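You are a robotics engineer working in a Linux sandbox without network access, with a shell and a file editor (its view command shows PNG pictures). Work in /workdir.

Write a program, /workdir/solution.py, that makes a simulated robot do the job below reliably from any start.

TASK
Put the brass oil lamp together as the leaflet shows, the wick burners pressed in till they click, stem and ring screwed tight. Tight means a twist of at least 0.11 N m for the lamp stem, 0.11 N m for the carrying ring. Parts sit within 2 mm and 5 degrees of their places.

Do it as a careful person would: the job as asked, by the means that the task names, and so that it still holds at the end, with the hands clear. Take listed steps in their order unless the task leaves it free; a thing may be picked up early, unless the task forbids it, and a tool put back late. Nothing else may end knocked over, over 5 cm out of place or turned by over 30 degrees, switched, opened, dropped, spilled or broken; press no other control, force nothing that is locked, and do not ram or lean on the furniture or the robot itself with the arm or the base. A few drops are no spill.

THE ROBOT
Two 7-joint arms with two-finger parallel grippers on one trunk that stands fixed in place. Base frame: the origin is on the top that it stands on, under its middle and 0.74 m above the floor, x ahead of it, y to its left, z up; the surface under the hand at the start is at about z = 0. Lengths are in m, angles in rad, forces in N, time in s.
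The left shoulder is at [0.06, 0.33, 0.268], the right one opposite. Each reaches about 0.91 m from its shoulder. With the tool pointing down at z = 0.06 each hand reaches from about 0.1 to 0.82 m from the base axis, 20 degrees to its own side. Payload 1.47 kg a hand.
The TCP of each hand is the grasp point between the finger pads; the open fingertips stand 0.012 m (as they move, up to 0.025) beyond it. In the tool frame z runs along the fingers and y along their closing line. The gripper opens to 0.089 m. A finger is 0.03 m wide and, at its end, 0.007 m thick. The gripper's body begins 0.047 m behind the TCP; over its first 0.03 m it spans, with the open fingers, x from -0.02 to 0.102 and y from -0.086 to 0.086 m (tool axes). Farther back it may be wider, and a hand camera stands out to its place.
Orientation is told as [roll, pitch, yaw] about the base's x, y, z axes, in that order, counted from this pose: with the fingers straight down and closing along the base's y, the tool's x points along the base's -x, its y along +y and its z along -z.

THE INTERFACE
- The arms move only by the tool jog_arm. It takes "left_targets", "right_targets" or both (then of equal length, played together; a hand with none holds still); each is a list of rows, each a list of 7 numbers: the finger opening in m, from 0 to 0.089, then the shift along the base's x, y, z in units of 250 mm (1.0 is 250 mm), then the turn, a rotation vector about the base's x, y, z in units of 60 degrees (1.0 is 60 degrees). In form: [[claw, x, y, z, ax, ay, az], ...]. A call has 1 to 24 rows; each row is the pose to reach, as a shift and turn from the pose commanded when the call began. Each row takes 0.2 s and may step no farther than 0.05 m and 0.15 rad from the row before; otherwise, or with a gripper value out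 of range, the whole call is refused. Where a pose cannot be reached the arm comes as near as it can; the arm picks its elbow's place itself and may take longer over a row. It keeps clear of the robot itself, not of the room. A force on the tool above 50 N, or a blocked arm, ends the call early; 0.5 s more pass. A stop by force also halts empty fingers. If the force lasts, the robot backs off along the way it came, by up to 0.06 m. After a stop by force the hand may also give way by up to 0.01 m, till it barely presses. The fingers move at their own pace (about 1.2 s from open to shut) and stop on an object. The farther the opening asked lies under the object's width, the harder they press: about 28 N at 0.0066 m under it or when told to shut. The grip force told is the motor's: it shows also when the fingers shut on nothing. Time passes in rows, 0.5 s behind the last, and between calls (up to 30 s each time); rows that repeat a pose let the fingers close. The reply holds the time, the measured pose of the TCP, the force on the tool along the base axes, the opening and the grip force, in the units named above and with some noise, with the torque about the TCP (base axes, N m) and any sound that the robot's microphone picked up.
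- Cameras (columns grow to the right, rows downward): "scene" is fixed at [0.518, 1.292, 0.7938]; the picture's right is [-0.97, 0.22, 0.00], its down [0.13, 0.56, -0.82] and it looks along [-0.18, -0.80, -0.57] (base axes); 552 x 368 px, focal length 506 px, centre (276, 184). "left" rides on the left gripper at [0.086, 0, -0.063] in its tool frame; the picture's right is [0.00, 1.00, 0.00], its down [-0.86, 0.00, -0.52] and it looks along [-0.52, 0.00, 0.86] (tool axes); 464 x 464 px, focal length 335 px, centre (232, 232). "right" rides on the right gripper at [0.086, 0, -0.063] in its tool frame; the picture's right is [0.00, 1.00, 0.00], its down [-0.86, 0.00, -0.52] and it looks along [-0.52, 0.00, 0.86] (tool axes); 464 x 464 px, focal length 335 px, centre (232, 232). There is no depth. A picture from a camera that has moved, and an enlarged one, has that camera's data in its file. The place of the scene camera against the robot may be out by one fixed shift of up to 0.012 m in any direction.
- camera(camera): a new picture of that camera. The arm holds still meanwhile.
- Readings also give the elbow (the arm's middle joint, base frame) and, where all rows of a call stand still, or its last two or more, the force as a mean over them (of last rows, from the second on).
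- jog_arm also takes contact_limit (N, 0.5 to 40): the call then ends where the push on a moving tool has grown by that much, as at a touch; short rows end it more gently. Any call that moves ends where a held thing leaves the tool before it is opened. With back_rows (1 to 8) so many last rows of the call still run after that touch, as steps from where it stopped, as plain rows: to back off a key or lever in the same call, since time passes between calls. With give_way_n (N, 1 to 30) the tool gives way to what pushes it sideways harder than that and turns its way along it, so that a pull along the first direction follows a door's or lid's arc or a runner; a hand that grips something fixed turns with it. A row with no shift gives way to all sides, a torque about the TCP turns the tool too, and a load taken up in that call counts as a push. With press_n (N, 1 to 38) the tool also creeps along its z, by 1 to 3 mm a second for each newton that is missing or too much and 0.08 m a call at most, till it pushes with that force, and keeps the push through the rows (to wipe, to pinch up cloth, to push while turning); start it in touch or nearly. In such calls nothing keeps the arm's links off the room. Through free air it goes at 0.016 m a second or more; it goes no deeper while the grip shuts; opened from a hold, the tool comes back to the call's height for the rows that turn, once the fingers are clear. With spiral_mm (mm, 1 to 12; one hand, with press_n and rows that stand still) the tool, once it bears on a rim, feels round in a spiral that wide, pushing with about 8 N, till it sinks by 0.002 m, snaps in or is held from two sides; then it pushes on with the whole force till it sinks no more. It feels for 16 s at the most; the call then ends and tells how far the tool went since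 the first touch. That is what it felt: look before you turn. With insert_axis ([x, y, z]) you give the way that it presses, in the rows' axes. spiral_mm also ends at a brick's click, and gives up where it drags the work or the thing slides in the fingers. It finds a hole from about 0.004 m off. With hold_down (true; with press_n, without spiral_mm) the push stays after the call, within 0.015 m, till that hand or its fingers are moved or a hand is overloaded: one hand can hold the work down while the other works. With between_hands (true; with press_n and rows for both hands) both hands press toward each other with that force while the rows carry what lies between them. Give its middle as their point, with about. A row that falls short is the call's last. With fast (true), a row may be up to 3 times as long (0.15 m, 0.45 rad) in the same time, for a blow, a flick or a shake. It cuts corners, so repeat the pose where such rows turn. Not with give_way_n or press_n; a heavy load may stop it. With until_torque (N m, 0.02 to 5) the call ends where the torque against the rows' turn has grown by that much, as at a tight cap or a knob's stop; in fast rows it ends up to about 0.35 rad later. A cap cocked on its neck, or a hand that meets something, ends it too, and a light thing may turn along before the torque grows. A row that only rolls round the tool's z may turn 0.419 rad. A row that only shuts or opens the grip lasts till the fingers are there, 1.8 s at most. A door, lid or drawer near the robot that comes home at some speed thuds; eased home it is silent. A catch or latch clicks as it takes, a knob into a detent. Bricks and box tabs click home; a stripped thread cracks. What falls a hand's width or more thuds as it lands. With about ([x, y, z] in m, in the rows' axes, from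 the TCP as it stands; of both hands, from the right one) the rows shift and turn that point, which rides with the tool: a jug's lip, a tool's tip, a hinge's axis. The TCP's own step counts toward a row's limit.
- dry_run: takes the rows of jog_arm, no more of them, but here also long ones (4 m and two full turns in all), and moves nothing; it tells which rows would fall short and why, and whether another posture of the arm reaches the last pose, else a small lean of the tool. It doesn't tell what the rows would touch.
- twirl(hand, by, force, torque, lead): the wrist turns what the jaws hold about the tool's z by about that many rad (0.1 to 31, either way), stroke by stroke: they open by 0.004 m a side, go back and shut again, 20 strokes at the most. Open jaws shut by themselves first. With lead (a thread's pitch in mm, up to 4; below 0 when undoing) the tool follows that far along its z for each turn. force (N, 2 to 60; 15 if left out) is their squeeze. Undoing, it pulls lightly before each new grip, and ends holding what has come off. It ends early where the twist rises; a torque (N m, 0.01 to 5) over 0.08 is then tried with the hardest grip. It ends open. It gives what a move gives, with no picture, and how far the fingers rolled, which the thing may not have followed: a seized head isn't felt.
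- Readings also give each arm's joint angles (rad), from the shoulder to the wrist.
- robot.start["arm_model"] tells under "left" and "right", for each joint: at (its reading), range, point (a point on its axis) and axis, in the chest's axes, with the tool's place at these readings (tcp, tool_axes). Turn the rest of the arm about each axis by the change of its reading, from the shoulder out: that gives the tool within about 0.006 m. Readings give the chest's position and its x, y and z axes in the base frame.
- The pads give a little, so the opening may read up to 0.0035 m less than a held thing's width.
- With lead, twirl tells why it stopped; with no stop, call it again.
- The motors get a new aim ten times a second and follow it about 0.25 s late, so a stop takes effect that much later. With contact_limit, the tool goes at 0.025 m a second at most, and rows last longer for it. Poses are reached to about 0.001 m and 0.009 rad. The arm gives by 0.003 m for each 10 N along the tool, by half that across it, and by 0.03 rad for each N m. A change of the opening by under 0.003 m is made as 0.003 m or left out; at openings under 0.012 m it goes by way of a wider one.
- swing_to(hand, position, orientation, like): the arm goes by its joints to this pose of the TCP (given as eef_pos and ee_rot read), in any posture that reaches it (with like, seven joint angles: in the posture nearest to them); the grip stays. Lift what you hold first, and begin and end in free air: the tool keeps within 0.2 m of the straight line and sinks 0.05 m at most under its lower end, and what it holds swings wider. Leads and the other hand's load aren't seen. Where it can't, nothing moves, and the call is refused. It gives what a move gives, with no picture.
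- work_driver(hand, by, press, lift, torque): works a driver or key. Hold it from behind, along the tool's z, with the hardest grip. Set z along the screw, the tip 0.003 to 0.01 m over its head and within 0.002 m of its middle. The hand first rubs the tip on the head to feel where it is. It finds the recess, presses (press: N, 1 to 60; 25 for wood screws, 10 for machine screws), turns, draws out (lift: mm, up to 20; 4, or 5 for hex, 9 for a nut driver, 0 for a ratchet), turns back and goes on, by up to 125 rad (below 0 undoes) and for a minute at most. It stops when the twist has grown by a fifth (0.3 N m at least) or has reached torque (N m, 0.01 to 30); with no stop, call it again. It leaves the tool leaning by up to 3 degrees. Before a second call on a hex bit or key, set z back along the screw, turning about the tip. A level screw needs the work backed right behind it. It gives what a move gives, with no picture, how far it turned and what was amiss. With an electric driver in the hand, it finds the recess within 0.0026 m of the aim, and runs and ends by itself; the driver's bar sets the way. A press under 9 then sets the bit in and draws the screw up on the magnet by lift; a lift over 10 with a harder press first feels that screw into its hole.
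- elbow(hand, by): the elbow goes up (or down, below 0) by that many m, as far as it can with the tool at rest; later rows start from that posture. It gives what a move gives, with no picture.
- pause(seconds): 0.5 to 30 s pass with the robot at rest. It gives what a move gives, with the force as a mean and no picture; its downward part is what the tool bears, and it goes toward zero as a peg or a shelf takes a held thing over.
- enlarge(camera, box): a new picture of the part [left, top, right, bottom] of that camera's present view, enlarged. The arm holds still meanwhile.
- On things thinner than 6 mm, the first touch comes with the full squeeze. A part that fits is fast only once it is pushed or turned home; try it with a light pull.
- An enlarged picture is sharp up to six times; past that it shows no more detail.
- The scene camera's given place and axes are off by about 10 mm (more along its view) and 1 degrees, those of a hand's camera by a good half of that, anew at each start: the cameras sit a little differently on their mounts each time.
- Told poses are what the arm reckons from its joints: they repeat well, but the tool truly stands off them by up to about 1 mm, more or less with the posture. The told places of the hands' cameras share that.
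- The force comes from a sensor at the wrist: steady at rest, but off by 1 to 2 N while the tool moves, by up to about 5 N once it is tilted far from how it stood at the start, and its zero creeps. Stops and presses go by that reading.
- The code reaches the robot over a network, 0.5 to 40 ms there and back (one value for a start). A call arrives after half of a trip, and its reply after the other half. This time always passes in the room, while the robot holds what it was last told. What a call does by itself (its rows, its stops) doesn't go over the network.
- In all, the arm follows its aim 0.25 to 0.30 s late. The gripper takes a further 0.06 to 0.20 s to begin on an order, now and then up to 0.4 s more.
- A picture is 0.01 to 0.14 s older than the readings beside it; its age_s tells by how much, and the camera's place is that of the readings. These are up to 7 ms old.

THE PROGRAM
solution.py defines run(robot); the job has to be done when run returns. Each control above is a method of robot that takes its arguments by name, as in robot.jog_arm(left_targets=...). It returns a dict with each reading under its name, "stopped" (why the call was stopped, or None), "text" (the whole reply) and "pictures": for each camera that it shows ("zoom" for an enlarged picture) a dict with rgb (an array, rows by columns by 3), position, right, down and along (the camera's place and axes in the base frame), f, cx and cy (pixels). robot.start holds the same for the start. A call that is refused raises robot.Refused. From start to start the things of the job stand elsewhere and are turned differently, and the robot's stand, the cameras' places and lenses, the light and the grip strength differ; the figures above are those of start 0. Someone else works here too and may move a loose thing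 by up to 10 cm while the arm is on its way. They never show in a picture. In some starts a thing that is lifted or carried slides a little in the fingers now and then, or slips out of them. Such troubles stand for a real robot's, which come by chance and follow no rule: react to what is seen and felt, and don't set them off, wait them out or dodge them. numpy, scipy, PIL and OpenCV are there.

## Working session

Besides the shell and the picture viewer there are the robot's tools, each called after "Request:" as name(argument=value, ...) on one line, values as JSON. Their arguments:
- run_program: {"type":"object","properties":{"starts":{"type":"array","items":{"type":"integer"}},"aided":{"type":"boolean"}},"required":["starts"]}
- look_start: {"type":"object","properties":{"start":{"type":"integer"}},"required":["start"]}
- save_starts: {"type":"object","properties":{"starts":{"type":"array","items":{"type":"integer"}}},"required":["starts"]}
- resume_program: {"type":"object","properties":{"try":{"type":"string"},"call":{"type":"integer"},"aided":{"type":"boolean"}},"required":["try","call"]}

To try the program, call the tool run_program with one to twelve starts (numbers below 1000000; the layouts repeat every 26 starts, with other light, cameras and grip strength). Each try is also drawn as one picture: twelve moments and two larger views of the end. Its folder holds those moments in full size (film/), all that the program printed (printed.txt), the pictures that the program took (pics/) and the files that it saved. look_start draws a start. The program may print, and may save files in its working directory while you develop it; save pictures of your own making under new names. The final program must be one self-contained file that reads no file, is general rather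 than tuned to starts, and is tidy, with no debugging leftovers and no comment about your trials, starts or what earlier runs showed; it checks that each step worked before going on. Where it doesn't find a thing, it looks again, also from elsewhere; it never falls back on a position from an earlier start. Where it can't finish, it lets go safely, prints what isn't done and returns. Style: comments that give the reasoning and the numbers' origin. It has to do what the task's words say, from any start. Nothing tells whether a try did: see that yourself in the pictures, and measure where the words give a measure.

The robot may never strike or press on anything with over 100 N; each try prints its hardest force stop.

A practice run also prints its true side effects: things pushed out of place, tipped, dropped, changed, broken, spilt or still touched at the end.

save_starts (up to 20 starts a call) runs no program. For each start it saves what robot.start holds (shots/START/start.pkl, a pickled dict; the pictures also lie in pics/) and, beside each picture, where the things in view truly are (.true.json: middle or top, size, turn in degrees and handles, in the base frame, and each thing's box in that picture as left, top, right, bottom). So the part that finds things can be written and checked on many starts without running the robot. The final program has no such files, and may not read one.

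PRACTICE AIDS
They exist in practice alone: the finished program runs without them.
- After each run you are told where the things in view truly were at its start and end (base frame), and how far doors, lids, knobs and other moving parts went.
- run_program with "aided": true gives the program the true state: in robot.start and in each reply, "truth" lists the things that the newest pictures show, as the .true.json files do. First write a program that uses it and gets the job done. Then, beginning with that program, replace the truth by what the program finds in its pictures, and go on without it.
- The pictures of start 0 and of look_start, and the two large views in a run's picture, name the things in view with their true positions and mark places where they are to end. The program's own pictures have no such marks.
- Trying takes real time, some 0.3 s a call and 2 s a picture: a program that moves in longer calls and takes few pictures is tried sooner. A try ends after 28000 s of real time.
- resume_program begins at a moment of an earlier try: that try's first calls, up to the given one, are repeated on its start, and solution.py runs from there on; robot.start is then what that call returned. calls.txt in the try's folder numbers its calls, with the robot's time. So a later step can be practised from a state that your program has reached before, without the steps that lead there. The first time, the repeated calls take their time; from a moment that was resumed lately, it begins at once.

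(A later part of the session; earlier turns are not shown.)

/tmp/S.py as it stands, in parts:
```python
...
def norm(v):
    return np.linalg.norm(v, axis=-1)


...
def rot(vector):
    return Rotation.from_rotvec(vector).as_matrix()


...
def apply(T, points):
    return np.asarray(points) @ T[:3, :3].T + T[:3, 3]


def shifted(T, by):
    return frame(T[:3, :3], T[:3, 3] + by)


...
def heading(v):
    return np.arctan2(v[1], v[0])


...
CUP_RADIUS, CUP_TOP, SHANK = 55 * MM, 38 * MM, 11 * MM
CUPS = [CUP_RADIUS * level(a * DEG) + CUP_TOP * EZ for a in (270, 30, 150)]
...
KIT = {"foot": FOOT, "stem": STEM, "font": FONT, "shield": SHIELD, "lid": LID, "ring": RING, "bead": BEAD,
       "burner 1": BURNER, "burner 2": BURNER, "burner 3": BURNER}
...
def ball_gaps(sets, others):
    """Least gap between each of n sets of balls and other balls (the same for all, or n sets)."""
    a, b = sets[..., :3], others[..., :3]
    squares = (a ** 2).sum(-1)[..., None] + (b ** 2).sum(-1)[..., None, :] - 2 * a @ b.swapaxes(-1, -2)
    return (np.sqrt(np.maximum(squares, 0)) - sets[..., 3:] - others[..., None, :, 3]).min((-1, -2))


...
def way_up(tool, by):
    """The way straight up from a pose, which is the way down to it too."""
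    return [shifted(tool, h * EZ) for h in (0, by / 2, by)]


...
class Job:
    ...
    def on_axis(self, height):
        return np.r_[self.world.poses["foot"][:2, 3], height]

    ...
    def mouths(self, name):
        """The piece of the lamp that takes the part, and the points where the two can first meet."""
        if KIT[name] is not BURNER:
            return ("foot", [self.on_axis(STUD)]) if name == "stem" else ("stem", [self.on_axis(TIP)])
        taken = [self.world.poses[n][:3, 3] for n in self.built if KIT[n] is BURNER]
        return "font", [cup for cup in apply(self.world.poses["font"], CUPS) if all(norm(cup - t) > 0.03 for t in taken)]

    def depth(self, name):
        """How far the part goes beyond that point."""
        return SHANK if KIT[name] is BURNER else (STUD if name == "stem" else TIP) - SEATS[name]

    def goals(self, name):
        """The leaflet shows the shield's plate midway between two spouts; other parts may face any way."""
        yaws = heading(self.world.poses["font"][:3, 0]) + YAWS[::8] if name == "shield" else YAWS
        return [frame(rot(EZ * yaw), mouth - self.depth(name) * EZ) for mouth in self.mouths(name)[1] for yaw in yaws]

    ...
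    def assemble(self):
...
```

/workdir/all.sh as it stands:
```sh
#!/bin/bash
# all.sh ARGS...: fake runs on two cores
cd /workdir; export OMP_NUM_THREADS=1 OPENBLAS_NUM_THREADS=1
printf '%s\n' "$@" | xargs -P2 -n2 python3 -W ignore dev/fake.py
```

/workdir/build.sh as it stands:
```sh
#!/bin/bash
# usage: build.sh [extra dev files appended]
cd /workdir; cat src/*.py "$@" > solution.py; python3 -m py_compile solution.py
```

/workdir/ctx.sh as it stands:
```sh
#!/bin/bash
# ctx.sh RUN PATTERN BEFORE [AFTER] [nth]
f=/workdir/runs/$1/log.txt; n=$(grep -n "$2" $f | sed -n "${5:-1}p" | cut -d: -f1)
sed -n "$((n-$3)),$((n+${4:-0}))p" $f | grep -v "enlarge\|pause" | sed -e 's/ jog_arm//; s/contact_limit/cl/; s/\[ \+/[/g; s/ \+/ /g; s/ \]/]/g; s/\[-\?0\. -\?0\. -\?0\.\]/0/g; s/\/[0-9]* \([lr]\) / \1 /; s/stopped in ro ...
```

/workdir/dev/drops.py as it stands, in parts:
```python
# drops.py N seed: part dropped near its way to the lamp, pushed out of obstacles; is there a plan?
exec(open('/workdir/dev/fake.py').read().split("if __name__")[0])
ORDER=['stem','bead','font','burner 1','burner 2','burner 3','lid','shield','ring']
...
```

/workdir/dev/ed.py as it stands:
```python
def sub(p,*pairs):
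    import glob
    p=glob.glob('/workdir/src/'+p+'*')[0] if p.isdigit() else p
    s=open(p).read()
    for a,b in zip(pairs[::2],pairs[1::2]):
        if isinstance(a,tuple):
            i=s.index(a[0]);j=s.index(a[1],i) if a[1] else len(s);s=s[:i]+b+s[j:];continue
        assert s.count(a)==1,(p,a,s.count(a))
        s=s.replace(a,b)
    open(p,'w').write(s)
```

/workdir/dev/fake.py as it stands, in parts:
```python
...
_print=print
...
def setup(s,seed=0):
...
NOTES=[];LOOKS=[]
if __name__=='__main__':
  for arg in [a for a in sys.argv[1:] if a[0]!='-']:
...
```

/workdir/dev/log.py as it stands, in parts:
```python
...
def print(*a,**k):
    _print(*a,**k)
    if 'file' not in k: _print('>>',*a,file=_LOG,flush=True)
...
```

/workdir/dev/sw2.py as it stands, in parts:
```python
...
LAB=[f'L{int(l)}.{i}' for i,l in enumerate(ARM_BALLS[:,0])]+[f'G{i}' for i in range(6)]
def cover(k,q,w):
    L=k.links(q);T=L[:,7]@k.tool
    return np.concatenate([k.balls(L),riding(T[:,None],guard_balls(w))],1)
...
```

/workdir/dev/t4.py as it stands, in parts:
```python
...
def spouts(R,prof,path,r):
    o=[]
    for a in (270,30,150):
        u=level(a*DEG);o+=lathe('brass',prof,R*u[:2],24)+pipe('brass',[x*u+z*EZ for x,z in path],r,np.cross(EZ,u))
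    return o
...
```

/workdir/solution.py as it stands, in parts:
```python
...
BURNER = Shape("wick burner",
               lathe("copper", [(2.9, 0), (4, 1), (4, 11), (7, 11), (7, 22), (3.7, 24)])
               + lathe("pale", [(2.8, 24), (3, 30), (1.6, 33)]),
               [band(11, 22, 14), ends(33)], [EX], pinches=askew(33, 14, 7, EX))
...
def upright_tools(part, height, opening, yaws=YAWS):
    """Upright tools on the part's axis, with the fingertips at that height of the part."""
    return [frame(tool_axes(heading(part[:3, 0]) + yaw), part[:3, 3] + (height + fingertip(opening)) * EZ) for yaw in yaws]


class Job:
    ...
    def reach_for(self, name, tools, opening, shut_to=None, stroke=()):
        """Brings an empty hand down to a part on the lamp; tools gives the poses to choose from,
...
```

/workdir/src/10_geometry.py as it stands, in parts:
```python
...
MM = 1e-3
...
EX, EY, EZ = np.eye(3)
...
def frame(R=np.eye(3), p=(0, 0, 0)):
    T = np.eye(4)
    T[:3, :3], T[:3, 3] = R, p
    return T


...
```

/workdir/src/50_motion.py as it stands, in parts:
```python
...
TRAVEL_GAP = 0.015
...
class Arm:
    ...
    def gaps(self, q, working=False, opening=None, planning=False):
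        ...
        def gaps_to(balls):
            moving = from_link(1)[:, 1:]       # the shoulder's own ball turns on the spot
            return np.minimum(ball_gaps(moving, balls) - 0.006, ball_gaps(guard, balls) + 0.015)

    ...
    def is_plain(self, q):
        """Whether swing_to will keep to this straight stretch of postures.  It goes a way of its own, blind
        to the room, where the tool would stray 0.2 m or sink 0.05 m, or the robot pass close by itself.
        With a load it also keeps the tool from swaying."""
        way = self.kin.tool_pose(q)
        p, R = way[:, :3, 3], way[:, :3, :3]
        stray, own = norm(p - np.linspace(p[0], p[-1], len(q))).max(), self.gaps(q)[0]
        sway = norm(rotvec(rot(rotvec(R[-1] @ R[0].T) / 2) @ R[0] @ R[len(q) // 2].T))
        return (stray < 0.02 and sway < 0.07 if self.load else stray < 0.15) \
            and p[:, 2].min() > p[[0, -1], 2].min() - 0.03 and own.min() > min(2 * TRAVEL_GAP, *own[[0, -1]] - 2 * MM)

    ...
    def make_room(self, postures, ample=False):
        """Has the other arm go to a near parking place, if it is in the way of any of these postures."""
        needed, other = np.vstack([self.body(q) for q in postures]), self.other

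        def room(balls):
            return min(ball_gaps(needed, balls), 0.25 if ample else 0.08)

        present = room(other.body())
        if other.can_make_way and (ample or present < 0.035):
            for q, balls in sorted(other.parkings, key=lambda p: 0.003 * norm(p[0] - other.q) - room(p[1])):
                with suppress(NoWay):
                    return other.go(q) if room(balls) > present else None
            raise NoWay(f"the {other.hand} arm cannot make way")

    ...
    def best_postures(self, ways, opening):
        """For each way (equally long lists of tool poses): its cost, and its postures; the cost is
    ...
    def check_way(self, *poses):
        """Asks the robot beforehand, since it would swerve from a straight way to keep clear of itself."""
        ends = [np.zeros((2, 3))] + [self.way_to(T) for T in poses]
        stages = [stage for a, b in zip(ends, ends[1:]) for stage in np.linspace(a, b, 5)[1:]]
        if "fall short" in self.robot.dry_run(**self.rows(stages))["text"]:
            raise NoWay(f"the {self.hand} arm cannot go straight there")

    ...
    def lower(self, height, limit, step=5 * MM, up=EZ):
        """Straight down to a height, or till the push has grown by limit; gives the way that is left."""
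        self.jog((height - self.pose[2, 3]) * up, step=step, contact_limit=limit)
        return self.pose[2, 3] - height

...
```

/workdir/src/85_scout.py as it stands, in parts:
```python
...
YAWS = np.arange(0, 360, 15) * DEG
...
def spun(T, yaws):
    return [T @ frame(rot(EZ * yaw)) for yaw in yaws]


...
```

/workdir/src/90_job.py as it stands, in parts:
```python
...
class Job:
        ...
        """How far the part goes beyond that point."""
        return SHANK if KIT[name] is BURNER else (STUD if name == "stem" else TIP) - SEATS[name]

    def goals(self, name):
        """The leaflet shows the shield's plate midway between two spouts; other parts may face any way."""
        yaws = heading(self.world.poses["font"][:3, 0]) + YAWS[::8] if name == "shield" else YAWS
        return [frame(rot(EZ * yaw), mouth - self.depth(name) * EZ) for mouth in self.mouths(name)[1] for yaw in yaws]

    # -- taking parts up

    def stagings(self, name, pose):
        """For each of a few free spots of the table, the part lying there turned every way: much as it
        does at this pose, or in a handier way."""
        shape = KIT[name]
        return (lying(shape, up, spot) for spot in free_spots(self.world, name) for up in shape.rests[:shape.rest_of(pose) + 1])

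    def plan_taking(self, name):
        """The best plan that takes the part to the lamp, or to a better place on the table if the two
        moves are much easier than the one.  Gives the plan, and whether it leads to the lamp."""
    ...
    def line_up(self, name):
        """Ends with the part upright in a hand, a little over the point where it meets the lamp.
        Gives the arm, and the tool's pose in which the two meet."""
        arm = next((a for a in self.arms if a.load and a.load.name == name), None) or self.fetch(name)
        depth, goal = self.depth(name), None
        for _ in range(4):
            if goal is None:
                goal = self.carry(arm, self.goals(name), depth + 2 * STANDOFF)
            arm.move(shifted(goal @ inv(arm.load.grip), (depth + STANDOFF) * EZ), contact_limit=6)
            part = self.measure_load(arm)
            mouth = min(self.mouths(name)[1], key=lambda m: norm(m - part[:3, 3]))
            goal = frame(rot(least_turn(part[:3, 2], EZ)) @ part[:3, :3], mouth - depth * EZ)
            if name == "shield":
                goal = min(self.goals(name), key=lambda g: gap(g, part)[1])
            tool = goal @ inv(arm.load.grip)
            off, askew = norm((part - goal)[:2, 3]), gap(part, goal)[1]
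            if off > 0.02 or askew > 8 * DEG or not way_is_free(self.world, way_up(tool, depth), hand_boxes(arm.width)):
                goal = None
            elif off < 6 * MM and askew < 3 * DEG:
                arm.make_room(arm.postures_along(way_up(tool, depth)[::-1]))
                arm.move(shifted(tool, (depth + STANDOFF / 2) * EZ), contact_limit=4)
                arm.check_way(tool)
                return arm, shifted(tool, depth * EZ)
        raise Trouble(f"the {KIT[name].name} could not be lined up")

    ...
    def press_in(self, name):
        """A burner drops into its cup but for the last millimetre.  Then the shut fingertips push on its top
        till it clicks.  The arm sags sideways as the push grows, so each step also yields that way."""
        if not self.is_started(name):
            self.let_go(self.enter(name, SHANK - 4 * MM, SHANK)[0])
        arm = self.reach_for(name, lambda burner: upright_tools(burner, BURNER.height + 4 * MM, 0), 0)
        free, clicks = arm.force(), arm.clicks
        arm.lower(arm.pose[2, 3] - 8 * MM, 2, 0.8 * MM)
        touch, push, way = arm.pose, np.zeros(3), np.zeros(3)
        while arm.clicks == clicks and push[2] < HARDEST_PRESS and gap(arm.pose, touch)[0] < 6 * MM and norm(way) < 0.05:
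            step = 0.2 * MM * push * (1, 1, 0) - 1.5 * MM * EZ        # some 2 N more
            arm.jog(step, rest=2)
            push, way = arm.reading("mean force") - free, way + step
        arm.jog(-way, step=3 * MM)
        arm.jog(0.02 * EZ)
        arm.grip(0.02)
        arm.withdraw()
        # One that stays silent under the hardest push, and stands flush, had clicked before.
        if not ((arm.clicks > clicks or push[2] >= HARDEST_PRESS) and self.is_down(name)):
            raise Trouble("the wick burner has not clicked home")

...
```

```bash
cd /workdir && ./ctx.sh 047_start210 "jammed" 14 22 | cut -c1-200; ./ctx.sh 047_start229 "closed to 4" 12 12 | cut -c1-200
```

```text
#295 t454 l swing_to -> [101.4 40.3 365.9] F [-0.8 0. -0.4] w33.6/0N dq0.02
#296 t456 l swing_to -> [28. 144.8 294.] F [-1. -0.3 -0.1] w33.6/0N dq0.03
#297 t457 l swing_to -> [154.2 158.5 349.9] F [-0.2 0.5 0.6] w33.6/0N dq0.04
#298 t460 l swing_to -> [327.4 173.5 373.7] F [0.2 0.8 1.2] w33.6/0N dq0.01
  F20 lamp stem q0.99 [95 96] [282.1 -65.2 40.5] lean0.0 yaw-15.0 moved [0.2 0.2 0.5] 0 [0s]
  F21 oil font q0.93 [209 172 131] [282.8 -64.9 266.6] lean0.3 yaw-168.6 moved [0.8 -0.1 3.] 0 [0s]
 :: measure [282.4 -64.7 265.7] lean0.4 yaw-168.6 lamp [282.1 -64.8 40.] lean0.0 yaw-15.0 [2s]
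#300 t462 r 1x w0.048 [-0.6 0. -11.1] [-0. -0.4 0.] cl=4 -> [279. -53. 292.2] F [0.3 0. -2.5] w57.5/26N
#302 t462 r 1x w0.048 [0.3 0.7 -6.8] [0.3 0.2 -0.] cl=4 -> [279.1 -52.3 284.9] F [0. -0.3 -2.9] w57.5/26N
#303 t467 r 20x w0.048 [-0. -0. -19.5] 0 cl=3 -> [279.4 -52.3 270.] F [0. -0.2 -2.3] w57.3/24N STOP19 CONTACT
#304 t468 r 1x w0.048 [-0.1 0. 2.5] [-0.2 0.1 0.] cl=4 -> [279.2 -52.2 272.4] F [0.3 -0.3 -2.5] w57.3/24N
#305 t470 r 7x w0.048 [-0. -0. -7.] 0 cl=3 -> [279.1 -52.3 265.1] F [0.2 -0.1 -2.6] w57.3/24N
#306 t472 r 22x w0.048 [-0. -0. -105.7] 0 cl=8 -> [279.3 -52.8 243.3] F [1.1 -0.3 -2.7] w57.3/24N STOP7 CONTACT
>> font: the oil font jammed on the stem
#307 t474 r 7x w0.048 [0. 0. 80.] 0 -> [279.4 -52. 323.2] F [0.3 -0.4 -2.7] w57.3/24N
CHECKPOINT freed 307
#308 t476 r swing_to -> [269.8 -61.8 318.9] F [0.6 -0.3 -2.3] w57.3/24N dq0.07
#309 t478 r 1x w0.048 [-0.2 0.1 -17.5] [-0.2 -0.1 -0.2] cl=6 -> [269.8 -61.8 301.3] F [0. -0.4 -2.4] w57.3/24N
#311 t481 l swing_to -> [394.5 -27.2 360.3] F [0.4 0.9 1.1] w33.6/0N dq0.06
  F22 lamp stem q1.00 [90] [280.8 -64.8 39.5] lean0.0 yaw-15.0 moved [-1.2 0. -0.5] 0 [0s]
  F23 oil font q0.89 [187 198] [282. -64.3 265.1] lean2.1 yaw-109.3 moved [-0.7 0.3 1.3] [1.9 -1.7 -4.3] [0s]
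#313 t484 l swing_to -> [153.8 158.9 349.4] F [0. 0.8 0.8] w33.6/0N dq0.04
#314 t487 l swing_to -> [137.6 184.9 297.7] F [-0.7 0.1 0.1] w33.6/0N dq0.05
#315 t489 l swing_to -> [96.7 77.8 374.8] F [-0.5 0.3 0.7] w33.6/0N dq0.09
  F24 lamp stem q0.96 [91 91] [281.6 -64.7 40.5] lean0.0 yaw-15.0 moved [-0.5 0.2 0.5] 0 [0s]
  F25 oil font q0.89 [187 194 125] [281.9 -64.5 265.2] lean2.0 yaw-109.3 moved [-0.7 0. 1.3] [2. -1.3 -4.3] [0s]
 :: measure [281.9 -64.5 264.] lean2.0 yaw-109.3 lamp [282.2 -65. 40.] lean0.0 yaw-15.0 [1s]
#317 t491 r 1x w0.048 [1.1 0.6 -9.2] [-1.8 1.1 0.1] cl=4 -> [270.8 -61.2 292.5] F [0.5 -0.7 -2.4] w57.3/24N
#319 t492 r 1x w0.048 [-0. -0. -7.1] [-0.1 0.2 0.1] cl=4 -> [270.8 -61. 285.3] F [0.3 -0.4 -2.3] w57.3/24N
#320 t496 r 20x w0.048 [-0. -0. -19.9] 0 cl=3 -> [270.9 -61.1 265.4] F [0.2 0.1 -2.5] w57.3/24N
#321 t501 r 22x w0.048 [-0. -0. -106.] 0 cl=8 -> [270.8 -61.3 159.5] F [-0.1 -0.1 -2.6] w57.3/24N
#322 t504 r 8x w0.048 [-0. -0. -6.1] 0 cl=2.5 -> [270.9 -61.5 154.9] F [-0.3 -0.3 -2.6] w57.3/24N STOP8 CONTACT
#323 t505 r 2x w0.065 0 0 -> [270.2 -60.8 154.6] F [0.3 -0.5 -0.4] w65.1/0N
 :: plan burner 3 c3.3 l w14/14 pitch -0>-90 roll 0 [12. 21.] [1s]
#436 t636 l 2x w0.024 0 0 -> [375.4 239. 119.6] F [-1.7 -0.8 0.4] w24.0/0N
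#437 t638 l swing_to -> [359.1 186.3 133.4] F [-0.4 -0.2 0.2] w24.0/0N dq0.06
#438 t642 l swing_to -> [376.8 182.8 97.8] F [-0.6 -0.4 0.5] w24.0/0N dq0.01
#439 t643 l 1x w0.024 [0.2 0.3 -13.8] [-0.1 0.1 0.1] -> [377.3 183.2 84.2] F [-0.1 -0.4 0.4] w24.0/0N
#441 t644 l 2x w0.024 [0.9 -0.2 -21.2] [0.3 -0.2 -0.] cl=6 -> [378. 183.2 63.] F [-0.5 -0.5 0.3] w24.0/0N
#444 t647 l 6x w0.024 [0. 0. -29.1] 0 cl=4 -> [378.1 183.3 34.] F [-0.6 -0.4 0.5] w24.0/0N
#445 t648 l 5x w0.024 [0. 0. -6.] 0 cl=4 -> [378.5 183.4 28.1] F [-0.6 -0.3 0.3] w24.0/0N
#447 t651 l 2x w0.004 0 0 -> [378.5 183.4 28.2] F [-0.5 -0.4 0.4] w4.0/0N
>> burner 3: the fingers closed to 4 mm on the wick burner
#448 t653 l 7x w0.004 [-0.2 -0.2 80.] 0 -> [377.9 183.2 108.] F [-0.3 -0.4 0.2] w4.0/0N
CHECKPOINT freed 448
#449 t654 l swing_to -> [371.7 185.8 133.] F [-0.6 -0.6 0.3] w4.0/0N dq0.03
#451 t656 l swing_to -> [356. 200. 264.7] F [-1.2 -0.1 0.2] w4.0/0N dq0.03
#453 t660 l swing_to -> [407.5 289.7 236.7] F [-1.1 -0.1 0.8] w4.0/0N dq0.07
#456 t663 l swing_to -> [501. 48.1 422.] F [-0.8 -0.4 -0.5] w4.0/0N dq0.08
#457 t664 l swing_to -> [389.5 175.9 119.3] F [0.4 -1.1 0.] w4.0/0N dq0.07
```

```bash
cd /workdir && cat > /tmp/a.py <<'EOF'
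exec(open('/workdir/dev/sw2.py').read())
def pairs(s,n=9):
    k=K[s['hand']];ok=K['left' if s['hand']=='right' else 'right']
    q=np.linspace(s['q0'],s['like'] if s['q1'] is None else s['q1'],n)
    c=cover(k,q,s['w']);o=cover(ok,s['oq'],s['ow'])[0]
    D=(norm(c[:,:,None,:3]-o[None,None,:,:3])-c[:,:,None,3]-o[None,None,:,3])*1e3
    return D
seen=set()
for s in rows:
    if s['q1'] is None and np.abs(s['like']-s['q0']).max()<0.13 and s['run']>'039':
        if (s['run'],s['n']) in seen: continue
        seen.add((s['run'],s['n']))
        D=pairs(s);E=D[-1].copy();E[:3]=999
        idx=np.dstack(np.unravel_index(np.argsort(E.ravel())[:4],E.shape))[0]
        if E.min()<60: print(s['run'],s['n'],s['hand'][0],'  '.join(f"{LAB[i]}-{LAB[j]}:{D[0,i,j]:.0f}>{D[-1,i,j]:.0f}" for i,j in idx))
# accepted end postures: least gap per pair
M=np.full((len(LAB),)*2,999.)
for s in rows:
    if s['q1'] is not None and not s['stopped']:
        D=pairs(s,2)[-1];M=np.minimum(M,np.minimum(D,D.T))
for i in range(2,13): print(LAB[i],np.round(M[i].clip(None,99)).astype(int))
EOF
python3 -W ignore /tmp/a.py | cut -c1-250
```

```text
041_start126 70 l L1.3-G3:-2>-2  L1.3-G4:11>11  L1.3-G2:17>18  L2.5-L6.19:22>19
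041_start126 79 l L1.3-G3:-1>-2  L1.3-G4:11>11  L1.3-G2:17>18  L2.5-L6.19:22>19
044_start158 103 r L6.21-G3:5>14  L6.22-G3:8>17  G4-G3:27>33  G5-G3:22>43
044_start167 412 l L6.21-G4:26>40  L6.22-G4:40>49  G4-G1:63>57  G4-G4:58>58
045_start176 513 r L2.5-G5:4>-3  L2.4-G5:-1>-3  L1.3-G3:0>2  L2.7-L5.16:37>21
045_start197 637 l L3.8-G3:10>2  L3.8-G5:14>5  L3.9-G4:18>8  L3.9-G5:19>9
045_start198 826 l L3.8-L6.21:50>39  L3.8-L6.20:55>46  L3.9-L6.20:60>49  L2.7-L6.21:59>51
045_start204 67 l L1.3-G3:8>5  L1.3-G4:22>18  L1.3-G2:21>19  L2.5-L6.19:22>19
045_start204 79 l L1.3-G3:-2>-6  L1.3-G2:15>12  L1.3-G4:29>24  L2.4-G4:40>36
047_start177 65 l L3.8-L6.20:24>15  L3.8-L6.19:23>20  L3.8-L6.21:36>22  L2.7-L6.20:32>26
047_start177 66 l L3.8-L6.20:24>18  L3.8-L6.19:22>19  L2.7-L6.20:33>29  L3.8-L6.21:37>29
047_start208 304 l L2.7-L6.21:23>21  L3.8-L6.21:34>30  L2.7-L6.22:37>36  L2.6-G4:39>40
047_start208 307 l L2.7-L6.21:25>31  L3.8-L6.21:33>39  L2.7-L6.22:45>53  L2.6-L6.21:50>53
047_start209 370 r L6.21-L4.10:24>20  L6.20-L4.10:51>40  G5-L2.6:55>43  G5-L2.7:45>48
047_start224 479 r L6.21-L2.7:39>31  L6.20-L3.8:42>32  L6.21-L3.8:51>34  L6.19-L3.9:52>39
047_start224 798 l L3.8-L6.21:51>39  L3.8-L6.20:56>45  L3.9-L6.20:61>49  L2.7-L6.21:59>50
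L1.2 [99 99 99 99 99 99 99 99 99 99 99 99 99 99 99 99 88 61 40 16 18 21 29 14 12 10  2 17 -1]
L1.3 [ 99  99  99  99  99  99  99  99  99  99  99  99  99  99  99  76  48  28   2  14  20  12  10   7   9 -19 -12   2 -18]
L2.4 [99 99 99 99 99 99 99 99 99 99 99 99 99 99 95 60 38 26 19 12 37 27 29 16  6  7 -7 15 -1]
L2.5 [ 99  99  99  99  99  99  99  99  99  99  99  99  99  96  72  45  37  38  20  22  38  31  41  27   5  11 -17  25   4]
L2.6 [ 99  99  99  99  99  99  99  99  99  99  99  99  99  99  92  60  43  32  19  27  39  12  28  36 -10  14  11  13   5]
L2.7 [ 99  99  99  99  99  99  99  99  99  99  99  99  93  83  69  46  37  36  25   4   9  16  32  28  17  -5 -30  17   8]
L3.8 [ 99  99  99  99  99  99  99  99  99  99  99  99  98  86  62  34  29  38  37  20  13  20  40  21  35  13 -21   8   7]
L3.9 [99 99 99 99 99 99 99 99 99 99 99 99 74 59 43 35 38 53 34 35 32 27 27 28 24 28 21 10 11]
L4.10 [99 99 99 99 99 99 99 99 99 99 99 99 99 99 67 39 31 36 27 42 30  5 38 30 38 24 22 12 -8]
L4.11 [99 99 99 99 99 99 99 99 99 99 99 99 99 70 44 69 62 51 40 37 39 43 38 40 60 15 36 26 12]
L4.12 [99 99 99 99 99 99 99 93 98 74 99 99 89 37 34 60 60 39 28 26 36 23 30 32 35  9 21 25  6]
```

```bash
cd /workdir && cat > /tmp/e3.py <<'EOF'
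exec(open('dev/ed.py').read())
sub('50','ball_gaps(moving, balls) - 0.006,','ball_gaps(moving, balls) - (0.006 if working else 0.015),',
'min(2 * TRAVEL_GAP, *own','min(3 * TRAVEL_GAP, *own','present < 0.035','present < 0.04')
sub('90','''        arm.check_way(tool)
        if arm.lower(tool[2, 3], 4, 3 * MM)''','''        arm.check_way(tool, *(motion @ tool for motion in stroke[:1]))
        if arm.lower(tool[2, 3], 4, 3 * MM)''',
'''BURNER.height + 4 * MM, 0), 0)''','''BURNER.height + 4 * MM, 0), 0,
                             stroke=[frame(p=-8 * MM * EZ)])''')
EOF
python3 /tmp/e3.py; cat src/10_geometry.py src/20_parts.py
```

```text
"""Assembles the brass oil lamp in the leaflet's order.

stem (screwed) - bead - font - three burners (pressed) - lid - shield - ring (screwed)

Every part has a solid model.  Its pose is found by fitting the model's outline to
pictures of the hand cameras; grips and arm postures are then searched against a
map of everything seen.  Poses are 4x4 matrices in the base frame, lengths are in m.
"""
import itertools
from collections import namedtuple
from contextlib import suppress
from functools import lru_cache

import cv2
import numpy as np
from scipy import ndimage
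from scipy.spatial import cKDTree
from scipy.spatial.transform import Rotation

MM = 1e-3
DEG = np.pi / 180
EX, EY, EZ = np.eye(3)
HANDS = ("left", "right")


class Trouble(Exception):
    """A step did not work out; the caller looks again and retries."""


# ---------------------------------------------------------------- geometry

def norm(v):
    return np.linalg.norm(v, axis=-1)


def unit(v):
    return v / np.maximum(norm(v), 1e-12)[..., None]


def ramp(x, low, high):
    return np.clip((x - low) / (high - low), 0, 1)


def rot(vector):
    return Rotation.from_rotvec(vector).as_matrix()


def rotvec(R):
    return Rotation.from_matrix(R).as_rotvec()


def roll_pitch_yaw(R):
    """Also where the pitch is a right angle, and only the difference of the other two is fixed."""
    yaw = np.arctan2(R[1, 0], R[0, 0])
    rest = rot(-yaw * EZ) @ R
    return np.array([np.arctan2(-rest[1, 2], rest[1, 1]), np.arctan2(-rest[2, 0], rest[0, 0]), yaw])


def frame(R=np.eye(3), p=(0, 0, 0)):
    T = np.eye(4)
    T[:3, :3], T[:3, 3] = R, p
    return T


def inv(T):
    return frame(T[:3, :3].T, -T[:3, :3].T @ T[:3, 3])


def apply(T, points):
    return np.asarray(points) @ T[:3, :3].T + T[:3, 3]


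def shifted(T, by):
    return frame(T[:3, :3], T[:3, 3] + by)


def turned(T, vector, about):
    R = rot(vector)
    return frame(R, about - R @ about) @ T


def gap(A, B):
    """Distance and angle between two poses."""
    return norm(A[:3, 3] - B[:3, 3]), norm(rotvec(B[:3, :3] @ A[:3, :3].T))


def least_turn(a, b):
    """Rotation vector that takes the unit vector a to b."""
    axis = np.cross(a, b)
    if norm(axis) < 1e-9:
        axis = np.cross(a, EX if abs(a[0]) < 0.9 else EY)
    return unit(axis) * np.arccos(np.clip(a @ b, -1, 1))


def lean(T):
    """Angle between a pose's z axis and the vertical."""
    return np.arccos(np.clip(T[2, 2], -1, 1))


def heading(v):
    return np.arctan2(v[1], v[0])


def wrap(angle, period=2 * np.pi):
    return (angle + period / 2) % period - period / 2


def level(yaw):
    return np.array([np.cos(yaw), np.sin(yaw), 0.0])


def tool_axes(yaw, pitch=0.0):
    """Fingers down, the camera looking toward yaw; a pitch above 0 raises the camera."""
    return rot(EZ * yaw) @ rot(EY * pitch) @ np.diag([-1.0, 1.0, -1.0])


def thinned(points, cell):
    """One point for each grid cell."""
    cells = np.floor(points / cell).astype(np.int64) @ [1 << 40, 1 << 20, 1]
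    return points[np.unique(cells, return_index=True)[1]]


def inside(points, low, high):
    """The points that lie in a box."""
    for i in (1, 2, 0):
        points = points[(points[:, i] > low[i]) & (points[:, i] < high[i])]
    return points


def grid(*axes):
    return np.stack(np.meshgrid(*axes, indexing="ij"), -1).reshape(-1, len(axes))


# ---------------------------------------------------------------- the kit
# Sizes in mm, measured from enlarged side and top views.  Each part's origin is the
# middle of its lower end on the lamp, with z up the stem.

def lathe(colour, profile, at=(0, 0), sides=48):
    """A turned shape from (radius, height) pairs, as convex slices."""
    a = np.arange(sides) * 2 * np.pi / sides
    rings = [np.c_[at[0] + r * np.cos(a), at[1] + r * np.sin(a), np.full(sides, z)] for r, z in profile]
    return slices(colour, rings)


def pipe(colour, path, radius, normal):
    """A round bar along a path that lies in the plane with the given normal."""
    path = np.array(path, float)
    a = np.arange(16)[:, None] * np.pi / 8
    across = unit(np.cross(np.gradient(path, axis=0), normal))
    return slices(colour, [p + radius * (np.cos(a) * normal + np.sin(a) * c) for p, c in zip(path, across)])


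def slices(colour, rings):
    return [(colour, np.vstack(pair) * MM) for pair in zip(rings, rings[1:])]


def skin(piece, step=1.5 * MM):
    """Points all over a slice: its wall and its two ends."""
    a, b = np.split(piece, 2)
    shares = np.linspace(0, 1, int(max(norm(a[1] - a[0]), norm(b[1] - b[0])) / step) + 2)
    a, b = (np.vstack([r + s * (np.roll(r, 1, 0) - r) for s in shares]) for r in (a, b))
    return np.vstack([np.linspace(p, q, int(norm(p - q).max() / step) + 2).reshape(-1, 3)
                      for p, q in ((a, b), (a, a.mean(0)), (b, b.mean(0)))])


def placed(pieces, T):
    return [(colour, apply(T, points)) for colour, points in pieces]


class Hold:
    """Where the fingers may take a part: they close along the y of these axes and touch it on a
    line along their z.  A round hold may be taken from all sides.  Where the part turns between
    the closing fingers, they come as near as least."""

    def __init__(self, centre, length, width, closing=EY, line=EZ, is_round=True, least=None):
        self.centre, self.length, self.width = np.array(centre) * MM, length * MM, width * MM
        self.least = (least or width) * MM
        self.axes = np.c_[np.cross(closing, line), closing, line]
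        self.sides = np.arange(0, 360, 15 if is_round else 180)


def band(low, high, width):
    return Hold(EZ * (low + high) / 2, high - low, width)


def ends(height):
    return Hold(EZ * height / 2, 4, height, EZ, EY, False)


def level_hold(centre, width, up, angle, least=None):
    """On a part that lies with its axis level: the fingers close at that angle to the axis."""
    closing = rot(up * angle * DEG) @ EZ
    return Hold(centre, 6, width, closing, np.cross(up, closing), False, least)


def askew(height, width, end_width, up):
    """Slanted holds on a lying round part."""
    return [level_hold(EZ * height / 2, max(width + 3, height * np.cos(a * DEG) + end_width * np.sin(a * DEG)), up, side * a, width)
            for a in (22, 45, 68) for side in (-1, 1)]


class Shape:
    """holds: the best first.  pinches: rougher ones, good only for getting it out of a corner.
    rests: directions of the part that point up when it lies on a flat top, the handiest first.
    fold: it looks the same after 1/fold of a turn about z (0: after any turn)."""

    def __init__(self, name, pieces, holds, rests, fold=0, pinches=()):
        self.name, self.pieces, self.holds, self.fold, self.pinches = name, pieces, holds, fold, pinches
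        self.rests = unit(np.array(rests, float))
        self.corners = np.vstack([points for _, points in pieces])
        self.cloud = thinned(np.vstack([skin(points) for _, points in pieces]), 1.5 * MM)
        self.sparse = thinned(self.cloud, 4 * MM)
        self.height = self.corners[:, 2].max()
        self.middle = EZ * self.height / 2
        self.reach = norm(self.corners - self.middle).max()

    def rest_of(self, T):
        """Which of the rests this pose is nearest to."""
        spins = np.arange(0, 360, 360 / (self.fold or 24)) * DEG
        return (self.rests @ rot(spins[:, None] * EZ) @ T[2, :3]).max(0).argmax()


CUP_RADIUS, CUP_TOP, SHANK = 55 * MM, 38 * MM, 11 * MM
CUPS = [CUP_RADIUS * level(a * DEG) + CUP_TOP * EZ for a in (270, 30, 150)]


def font_pieces():
    pieces = lathe("brass", [(9.3, 0), (9.3, 3.2), (19.4, 7), (26.2, 14), (29.1, 23), (28.2, 30.7), (23, 40), (23, 50)])
    for cup in CUPS:
        out = level(heading(cup))
        pieces += lathe("brass", [(5, 15), (8.6, 21), (8.6, 38)], cup[:2] / MM, 24)
        pieces += pipe("brass", [r * out + z * EZ for r, z in ((24, 19), (38, 17), (48, 18.7), (55, 19.8))],
                       5.6, np.cross(EZ, out))
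    return pieces


def shield_pieces():
    half = np.array([(0, 2.3), (19.9, 10.3), (30.7, 25), (28.8, 38), (16, 44.9), (0, 47)])
    x, z = np.vstack([half, half[-2:0:-1] * [-1, 1]]).T
    plate = [np.c_[x, np.full(len(x), y), z] for y in (28.7, 31.4)]
    strut = [np.array([(-3, y, 12.5), (3, y, 12.5), (3, y, 17.6), (-3, y, 17.6)]) for y in (8, 29)]
    return slices("copper", plate) + slices("brass", strut) + lathe("brass", [(9, 0), (9, 26)])


def ring_pieces():
    a = np.arange(25) * np.pi / 12
    return (lathe("brass", [(8, 0), (8, 12), (5, 16)])
            + pipe("brass", np.c_[18.1 * np.sin(a), 0 * a, 35.7 - 18.1 * np.cos(a)], 4, EY))


def ring_pinches():
    """Across the loop, and on its wire with a corner of the pads."""
    return ([level_hold(35.7 * EZ, 44, EY, a) for a in (-68, -45, 45, 68)]
            + [level_hold(35.7 * EZ + rot(EY * a * DEG) @ EZ * 16.6, 11, EY, a, 8) for a in range(-120, 121, 30)])


# The foot's lowest 7 mm are a dark pad, so its brass is modelled as undercut.
FOOT = Shape("lamp foot",
             lathe("brass", [(1, 0), (65, 6.8), (58, 12.5), (40, 16), (24, 24), (14, 33), (15.2, 40)])
             + lathe("steel", [(4, 40), (4, 51), (3, 52)]),
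             [], [EZ])
STEM = Shape("lamp stem",
             lathe("brass", [(13.7, 0), (13.7, 2.5), (11.3, 5), (12.6, 8), (12.6, 30), (7.7, 39),
                             (11, 43), (11, 46), (4, 46), (4, 190)])
             + lathe("steel", [(4, 190), (4, 194), (3, 194), (3, 205), (2.2, 206)]),
             [band(168, 194, 8), band(50, 76, 8)], [EZ, (1, 0, -0.05)])
BEAD = Shape("glazed bead",
             lathe("blue", [(9, 0), (9, 2.1), (8.2, 5.3), (13, 10), (13, 22), (8.2, 26.7), (9, 29.9), (9, 32)]),
             [band(10, 22, 26), ends(32)], [EZ, EX], pinches=askew(32, 26, 18, EX))
FONT = Shape("oil font", font_pieces(), [band(19, 31, 58), band(40, 50, 46)], [EZ, (0, -0.56, 0.83), -EY, -EZ], fold=3)
BURNER = Shape("wick burner",
               lathe("copper", [(2.9, 0), (4, 1), (4, 11), (7, 11), (7, 22), (3.7, 24)])
               + lathe("pale", [(2.8, 24), (3, 30), (1.6, 33)]),
               [band(11, 22, 14), ends(33)], [EX], pinches=askew(33, 14, 7, EX))
LID = Shape("font lid",
            lathe("brass", [(19, 0), (19, 6), (24.1, 6), (24.1, 7.5), (8, 17), (8, 30)]),
            [band(18, 30, 16), band(5, 8.5, 48)], [EZ, (0.82, 0, -0.57), -EZ], pinches=[band(0, 6, 38)])
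SHIELD = Shape("light shield", shield_pieces(), [band(0, 26, 18), ends(26), Hold((0, 30, 36), 5, 3, EY, EX, False)],
               [-EY, (0, -0.09, 1), (0.82, 0.57, 0), (-0.82, 0.57, 0), (0, 0.49, -0.87)],
               fold=1, pinches=askew(26, 18, 18, EY))
RING = Shape("carrying ring", ring_pieces(), [band(0, 12, 16), Hold((0, 0, 35.7), 4, 44, EX, EY), ends(57.8)],
             [(0, 1, -0.09)], fold=2, pinches=ring_pinches())

# Everything on the table, the most conspicuous first.
KIT = {"foot": FOOT, "stem": STEM, "font": FONT, "shield": SHIELD, "lid": LID, "ring": RING, "bead": BEAD,
       "burner 1": BURNER, "burner 2": BURNER, "burner 3": BURNER}
```

```bash
cd /workdir && (time ./all.sh 21 20 22 15 2 1 16 0 12 9 8 11) 2>&1 | cut -c1-300
```

```text
22 ok 46s sw233 [1685, 1, 7] burner 3 STAGE c3.2 l w14 p-15>-15 r0
21 ok 47s sw184 [976, 0, 2] 
20 ok 44s sw216 [281, 0, 0] ring STAGE c2.4 r w16 p-32>-32 r-0
15 ok 51s sw249 [3275, 3, 1] 
2 ok 54s sw200 [5828, 8, 2] 
16 ok 58s sw205 [5718, 7, 2] ring STAGE c5.8 r w11 p-33>-33 r3
1 ok 75s sw298 [4439, 3, 0] burner 1 STAGE c3.0 r w14 p-23>-23 r0; burner 2 STAGE c2.9 l w33 p-15>-15 r0; burner 3 c5.9 l w14 p53>-38 r0
0 ok 73s sw247 [5300, 6, 9] !! burner 1: the right arm cannot go there; burner 1 c4.7 r w14 p0>-90 r0; burner 1 STAGE c1.9 r w14 p-7>-8 r0; burner 2 STAGE c2.4 r w33 p-0>-0 r0; burner 3 STAGE c1.1 r w14 p0>0 r-0; ring STAGE c3.7 l w16 p62>62 r0
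8 ok 44s sw198 [366, 0, 1] burner 2 STAGE c2.8 l w33 p-7>-8 r0
12 ok 53s sw273 [4202, 3, 3] burner 3 STAGE c7.5 r w33 p52>52 r0
11 ok 43s sw216 [4065, 5, 8] 
9 ok 57s sw219 [7039, 10, 4] burner 2 STAGE c2.0 l w14 p-7>-8 r0; !! burner 2: there is no place to look from

real	5m30.846s
user	10m41.847s
sys	0m0.663s
```

```bash
cd /workdir && ./ctx.sh 047_start177 "click" 14 3 | cut -c1-170; grep -h -B0 -A1 "heard" runs/047_*/log.txt | grep -v heard | grep -o "w0.000 \[[^]]*\]" | awk '{print $NF}' | tr -d ']' | sort -n | tr '\n' ' '
```

```text
#457 t674 l 3x w0.000 [-0.1 0. -1.5] 0 -> [163.5 269. 206.4] F [0.1 -0.7 0.4] w0.0/22N
#458 t675 l 3x w0.000 [-0.1 0.1 -1.5] 0 -> [163.5 269. 206.4] F [0. -0.5 0.3] w0.0/23N
#459 t676 l 3x w0.000 [-0.1 0.1 -1.5] 0 -> [163.5 269. 206.5] F [0.1 -0.5 0.2] w0.0/23N
#460 t677 l 3x w0.000 [-0.1 0.1 -1.5] 0 -> [163.5 269. 206.4] F [0. -0.2 0.4] w0.0/23N
#461 t678 l 3x w0.000 [-0.1 0.1 -1.5] 0 -> [163.5 269. 206.5] F [-0.1 -0.6 0.3] w0.0/22N
#462 t679 l 3x w0.000 [-0.1 0.1 -1.5] 0 -> [163.5 269. 206.5] F [0.1 -0.5 0.3] w0.0/23N
#463 t680 l 3x w0.000 [-0.1 0.1 -1.5] 0 -> [163.5 269. 206.5] F [0. -0.6 0.2] w0.0/23N
#464 t682 l 3x w0.000 [-0.1 0.1 -1.5] 0 -> [163.5 269. 206.4] F [0.1 -0.6 0.1] w0.0/23N
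#465 t683 l 3x w0.000 [-0.1 0.1 -1.5] 0 -> [163.5 269. 206.4] F [-0.1 -0.6 0.2] w0.0/22N
#466 t684 l 3x w0.000 [-0.1 0.1 -1.5] 0 -> [163.5 269. 206.5] F [0.1 -0.4 0.4] w0.0/22N
#467 t688 l 18x w0.000 [2.5 -1.9 51.] 0 -> [165.2 267.1 257.8] F [0.5 -0.7 0.3] w0.0/23N
#468 t689 l 1x w0.000 [0. 0. 20.] 0 -> [165. 266.5 277.2] F [0.5 -0.4 0.6] w0.0/23N
#469 t690 l 2x w0.020 0 0 -> [165.1 266.9 277.4] F [0.6 -0.6 0.5] w20.0/0N
#470 t691 l 1x w0.020 [0. 0. 10.] 0 -> [165.1 266.9 287.8] F [0.4 -1. 0.2] w20.0/0N
>> burner 2: the wick burner has not clicked home
CHECKPOINT freed 470
#471 t693 l swing_to -> [257.7 267. 286.9] F [0.2 -0.6 0.3] w20.0/0N dq0.08
                   10.5 10.5 10.5 12. 13.5 13.5 13.5 13.5 13.5 16.5 16.5 16.5 16.5 19.5 
```

```bash
cd /workdir && cat > /tmp/e4.py <<'EOF'
exec(open('dev/ed.py').read())
sub('90','''        arm = self.reach_for(name, lambda burner: upright_tools(burner, BURNER.height + 4 * MM, 0), 0,
                             stroke=[frame(p=-8 * MM * EZ)])''','''        stroke = [frame(p=-18 * MM * EZ)]      # the arm is springy, so it has to aim that much deeper
        arm = self.reach_for(name, lambda burner: upright_tools(burner, BURNER.height + 4 * MM, 0), 0, stroke=stroke)''')
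EOF
python3 /tmp/e4.py; (time ./all.sh 21 20 22 15 2 1 16 21:1 21:2 22:1) 2>&1 | cut -c1-300; ./build.sh && python3 dev/undef.py; md5sum solution.py
```

```text
22 ok 46s sw237 [1533, 1, 7] burner 3 STAGE c3.2 l w14 p-15>-15 r0
21 ok 47s sw184 [976, 0, 2] 
20 ok 42s sw228 [297, 0, 0] ring STAGE c2.4 r w16 p-32>-32 r-0
15 ok 49s sw251 [3275, 3, 1] 
2 ok 56s sw200 [5828, 8, 2] 
16 ok 63s sw205 [5718, 7, 2] ring STAGE c5.8 r w11 p-33>-33 r3
21:1 ok 50s sw202 [858, 0, 2] burner 1 STAGE c1.0 r w14 p0>0 r0
1 ok 80s sw298 [4439, 3, 0] burner 1 STAGE c3.0 r w14 p-23>-23 r0; burner 2 STAGE c2.9 l w33 p-15>-15 r0; burner 3 c5.9 l w14 p53>-38 r0
21:2 FAIL 31s sw125 [295, 0, 2] !! burner 3: no hand gets there
22:1 ok 54s sw204 [1526, 1, 7] burner 3 STAGE c6.2 l w33 p-38>-38 r0; ring STAGE c1.4 r w16 p-2>-2 r-0

real	4m54.940s
user	8m37.514s
sys	0m0.662s
unused globals {'CUP_TOP', 'run', 'CUP_RADIUS'}
unused methods []
unused attrs set()
e9b6180dcada37476c1cdd5cdf16a545  solution.py
```

```bash
cd /workdir && export OMP_NUM_THREADS=1 OPENBLAS_NUM_THREADS=1; cat > /tmp/b.py <<'EOF'
import sys
args=sys.argv[1:];sys.argv=sys.argv[:1]
exec(open('/workdir/dev/fake.py').read().replace("if __name__=='__main__'","if 0"))
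job=setup(21,2)
try: job.assemble()
except Trouble: _print(traceback.format_exc()[-700:])
w=job.world
_print(w.poses['foot'][:3,3],[w.poses[n][:3,3] for n in w.poses if 'burner' in n])
tools=upright_tools(w.poses['burner 3'],BURNER.height+4*MM,0)
for d in (0,8,18):
  for a in job.arms:
    c,q=a.best_postures([[shifted(T,-d*MM*EZ)]+way_up(T,0.05) for T in tools],0)
    _print(d,a.hand,c)
EOF
python3 -W ignore /tmp/b.py
```

```text
ise trouble
  File "/tmp/S.py", line 2578, in persist
    return step(name)
  File "/tmp/S.py", line 2457, in press_in
    arm = self.reach_for(name, lambda burner: upright_tools(burner, BURNER.height + 4 * MM, 0), 0, stroke=stroke)
  File "/tmp/S.py", line 2395, in reach_for
    arm, i, postures = best_way(self.arms, self.world, tools(self.world.poses[name]), 0.05,
                       ~~~~~~~~^^^^^^^^^^^^^^^^^^^^^^^^^^^^^^^^^^^^^^^^^^^^^^^^^^^^^^^^^^^^
                                opening, [name], shut_to, stroke)
                                ^^^^^^^^^^^^^^^^^^^^^^^^^^^^^^^^^
  File "/tmp/S.py", line 1830, in best_way
    raise NoWay("no hand gets there")
NoWay: no hand gets there

[0.19 0.25 0.  ] [array([0.15, 0.21, 0.15]), array([0.24, 0.24, 0.15]), array([0.17, 0.31, 0.14])]
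0 left [inf inf inf inf inf inf inf inf inf inf inf inf inf inf inf inf inf inf inf inf inf inf inf inf]
0 right [inf inf inf inf inf inf inf inf inf inf inf inf inf inf inf inf inf inf inf inf inf inf inf inf]
8 left [inf inf inf inf inf inf inf inf inf inf inf inf inf inf inf inf inf inf inf inf inf inf inf inf]
8 right [inf inf inf inf inf inf inf inf inf inf inf inf inf inf inf inf inf inf inf inf inf inf inf inf]
18 left [inf inf inf inf inf inf inf inf inf inf inf inf inf inf inf inf inf inf inf inf inf inf inf inf]
18 right [inf inf inf inf inf inf inf inf inf inf inf inf inf inf inf inf inf inf inf inf inf inf inf inf]
```

```bash
cd /workdir && cat > /tmp/e5.py <<'EOF'
exec(open('dev/ed.py').read())
sub('90',('    def goals(self, name):','    # -- taking parts up'),
'''    def goals(self, name):
        return [frame(rot(EZ * yaw), mouth - self.depth(name) * EZ) for mouth in self.mouths(name)[1] for yaw in self.yaws(name)]

    def yaws(self, name):
        """The leaflet shows the shield's plate midway between two spouts.  The font's cups keep 0.13 m from
        the shoulders if they can, which a hand needs to stand over them.  Other parts may face any way."""
        if name == "shield":
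            return heading(self.world.poses["font"][:3, 0]) + YAWS[::8]
        if name == "font":
            cups = np.array([apply(T, CUPS) for T in spun(frame(p=self.on_axis(-CUP_TOP)), YAWS)])
            room = np.min([norm(cups - base).min(1) for base in self.world.bases], 0)
            return YAWS[room > min(0.13, room.max() - 0.012)]
        return YAWS

''')
EOF
python3 /tmp/e5.py; (time ./all.sh 21 21:2 21:3 21:4 22:2 22:3 16:1 16:2 20:1 20:2 1:1 1:2 9:1 9:2) 2>&1 | cut -c1-300
```

```text
21 ok 48s sw178 [305, 0, 2] 
21:3 ok 54s sw200 [1643, 1, 2] burner 1 STAGE c1.0 r w14 p0>0 r0; burner 3 c4.6 l w14 p8>-82 r0
21:2 ok 42s sw192 [338, 0, 2] 
21:4 ok 45s sw173 [1727, 2, 2] burner 2 STAGE c1.1 r w14 p-0>0 r0
22:2 FAIL 43s sw149 [3526, 4, 7] !! burner 3: no hand gets there
16:1 FAIL 68s sw193 [2023, 3, 2] !! ring: there is no way to take the carrying ring
22:3 ok 49s sw219 [2240, 1, 7] look9@burner 2; burner 3 STAGE c4.8 l w14 p60>60 r-0
20:1 ok 44s sw203 [538, 0, 0] 
16:2 ok 63s sw243 [7867, 9, 2] ring STAGE c3.8 r w16 p55>55 r0
20:2 ok 44s sw236 [1822, 0, 0] 
9:1 ok 55s sw221 [4364, 6, 4] burner 3 STAGE c1.2 r w14 p-0>0 r0
1:1 ok 99s sw375 [9596, 11, 0] bead STAGE c2.9 l w26 p45>45 r-0; burner 1 STAGE c2.4 r w14 p-15>-15 r0; burner 2 STAGE c4.0 l w33 p-22>-23 r0; burner 3 STAGE c2.0 l w14 p-7>-8 r0; ring STAGE c6.6 r w11 p49>49 r-3
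9:2 ok 61s sw209 [9706, 14, 4] ring c4.7 r w44 p-5>90 r0
1:2 ok 59s sw269 [1146, 0, 0] burner 1 STAGE c1.1 r w14 p0>0 r-0; burner 2 STAGE c5.7 r w33 p52>53 r-0

real	6m29.194s
user	12m48.862s
sys	0m0.725s
```

```bash
cd /workdir && export OMP_NUM_THREADS=1 OPENBLAS_NUM_THREADS=1; sed -i 's/setup(21,2)/setup(22,2)/; s/traceback.format_exc()\[-700:\]/traceback.format_exc()[-400:]/' /tmp/b.py; cat > /tmp/c.py <<'EOF'
import sys
args=sys.argv[1:];sys.argv=sys.argv[:1]
exec(open('/workdir/dev/fake.py').read().replace("if __name__=='__main__'","if 0"))
job=setup(16,1);w=job.world
for n,T in w.poses.items(): _print(n,apply(T,KIT[n].middle)*1e3,T[:3,2])
for s,T in w.boards: _print(s,T[:3,3],heading(T[:3,0]))
EOF
python3 -W ignore /tmp/b.py > /tmp/b.out & python3 -W ignore /tmp/c.py; wait; cat /tmp/b.out
```

```text
foot [ 135.14 -197.37   26.  ] [-0.  0.  1.]
stem [309.86  85.31 113.  ] [0. 0. 1.]
font [ 437.51 -453.67   25.  ] [-0.  0.  1.]
shield [436.57 150.91  31.4 ] [-1.   -0.07 -0.  ]
lid [139.15 -57.49  15.  ] [-0.  0.  1.]
ring [ 160.83 -307.42    6.45] [ 0.22  0.97 -0.09]
bead [134.53 156.46  16.  ] [0. 0. 1.]
burner 1 [ 390.37 -255.62    7.  ] [ 0.85 -0.53  0.  ]
burner 2 [ 218.6  -582.88    7.  ] [-0.33 -0.94  0.  ]
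burner 3 [ 369.19 -225.61    7.  ] [ 0.98  0.19 -0.  ]
(0.142, 0.19, 0.016) [ 0.29 -0.44 -0.  ] -0.00018760664066778016
(0.123, 0.16, 0.01) [ 0.29  0.04 -0.  ] 0.0005912365671485261
best_way(self.arms, self.world, tools(self.world.poses[name]), 0.05,
                       ~~~~~~~~^^^^^^^^^^^^^^^^^^^^^^^^^^^^^^^^^^^^^^^^^^^^^^^^^^^^^^^^^^^^
                                opening, [name], shut_to, stroke)
                                ^^^^^^^^^^^^^^^^^^^^^^^^^^^^^^^^^
  File "/tmp/S.py", line 1830, in best_way
    raise NoWay("no hand gets there")
NoWay: no hand gets there

[0.18 0.25 0.  ] [array([0.23, 0.23, 0.15]), array([0.13, 0.23, 0.14]), array([0.18, 0.31, 0.14])]
0 left [2.91 2.42  inf  inf  inf  inf  inf  inf  inf  inf  inf  inf  inf  inf  inf  inf  inf  inf  inf  inf 2.46  inf  inf  inf]
0 right [inf inf inf inf inf inf inf inf inf inf inf inf inf inf inf inf inf inf inf inf inf inf inf inf]
8 left [ inf 2.88  inf  inf  inf  inf  inf  inf  inf  inf  inf  inf  inf  inf  inf  inf  inf  inf  inf  inf 2.93  inf  inf  inf]
8 right [inf inf inf inf inf inf inf inf inf inf inf inf inf inf inf inf inf inf inf inf inf inf inf inf]
18 left [inf inf inf inf inf inf inf inf inf inf inf inf inf inf inf inf inf inf inf inf inf inf inf inf]
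18 right [inf inf inf inf inf inf inf inf inf inf inf inf inf inf inf inf inf inf inf inf inf inf inf inf]
```

```bash
cd /workdir && ./build.sh && python3 dev/undef.py; md5sum solution.py; wc solution.py; awk 'length>135' solution.py | wc -l; grep -n -i -E "open\(|pickle|dbg|truth|TODO|start [0-9]|trial" solution.py; cp solution.py /tmp/final_a.py; cp -r src /tmp/src_bak8
```

```text
unused globals {'run', 'CUP_RADIUS'}
unused methods []
unused attrs set()
d3ded92fb20028fb947872cfea2027c5  solution.py
  2641  17319 135255 solution.py
1
```

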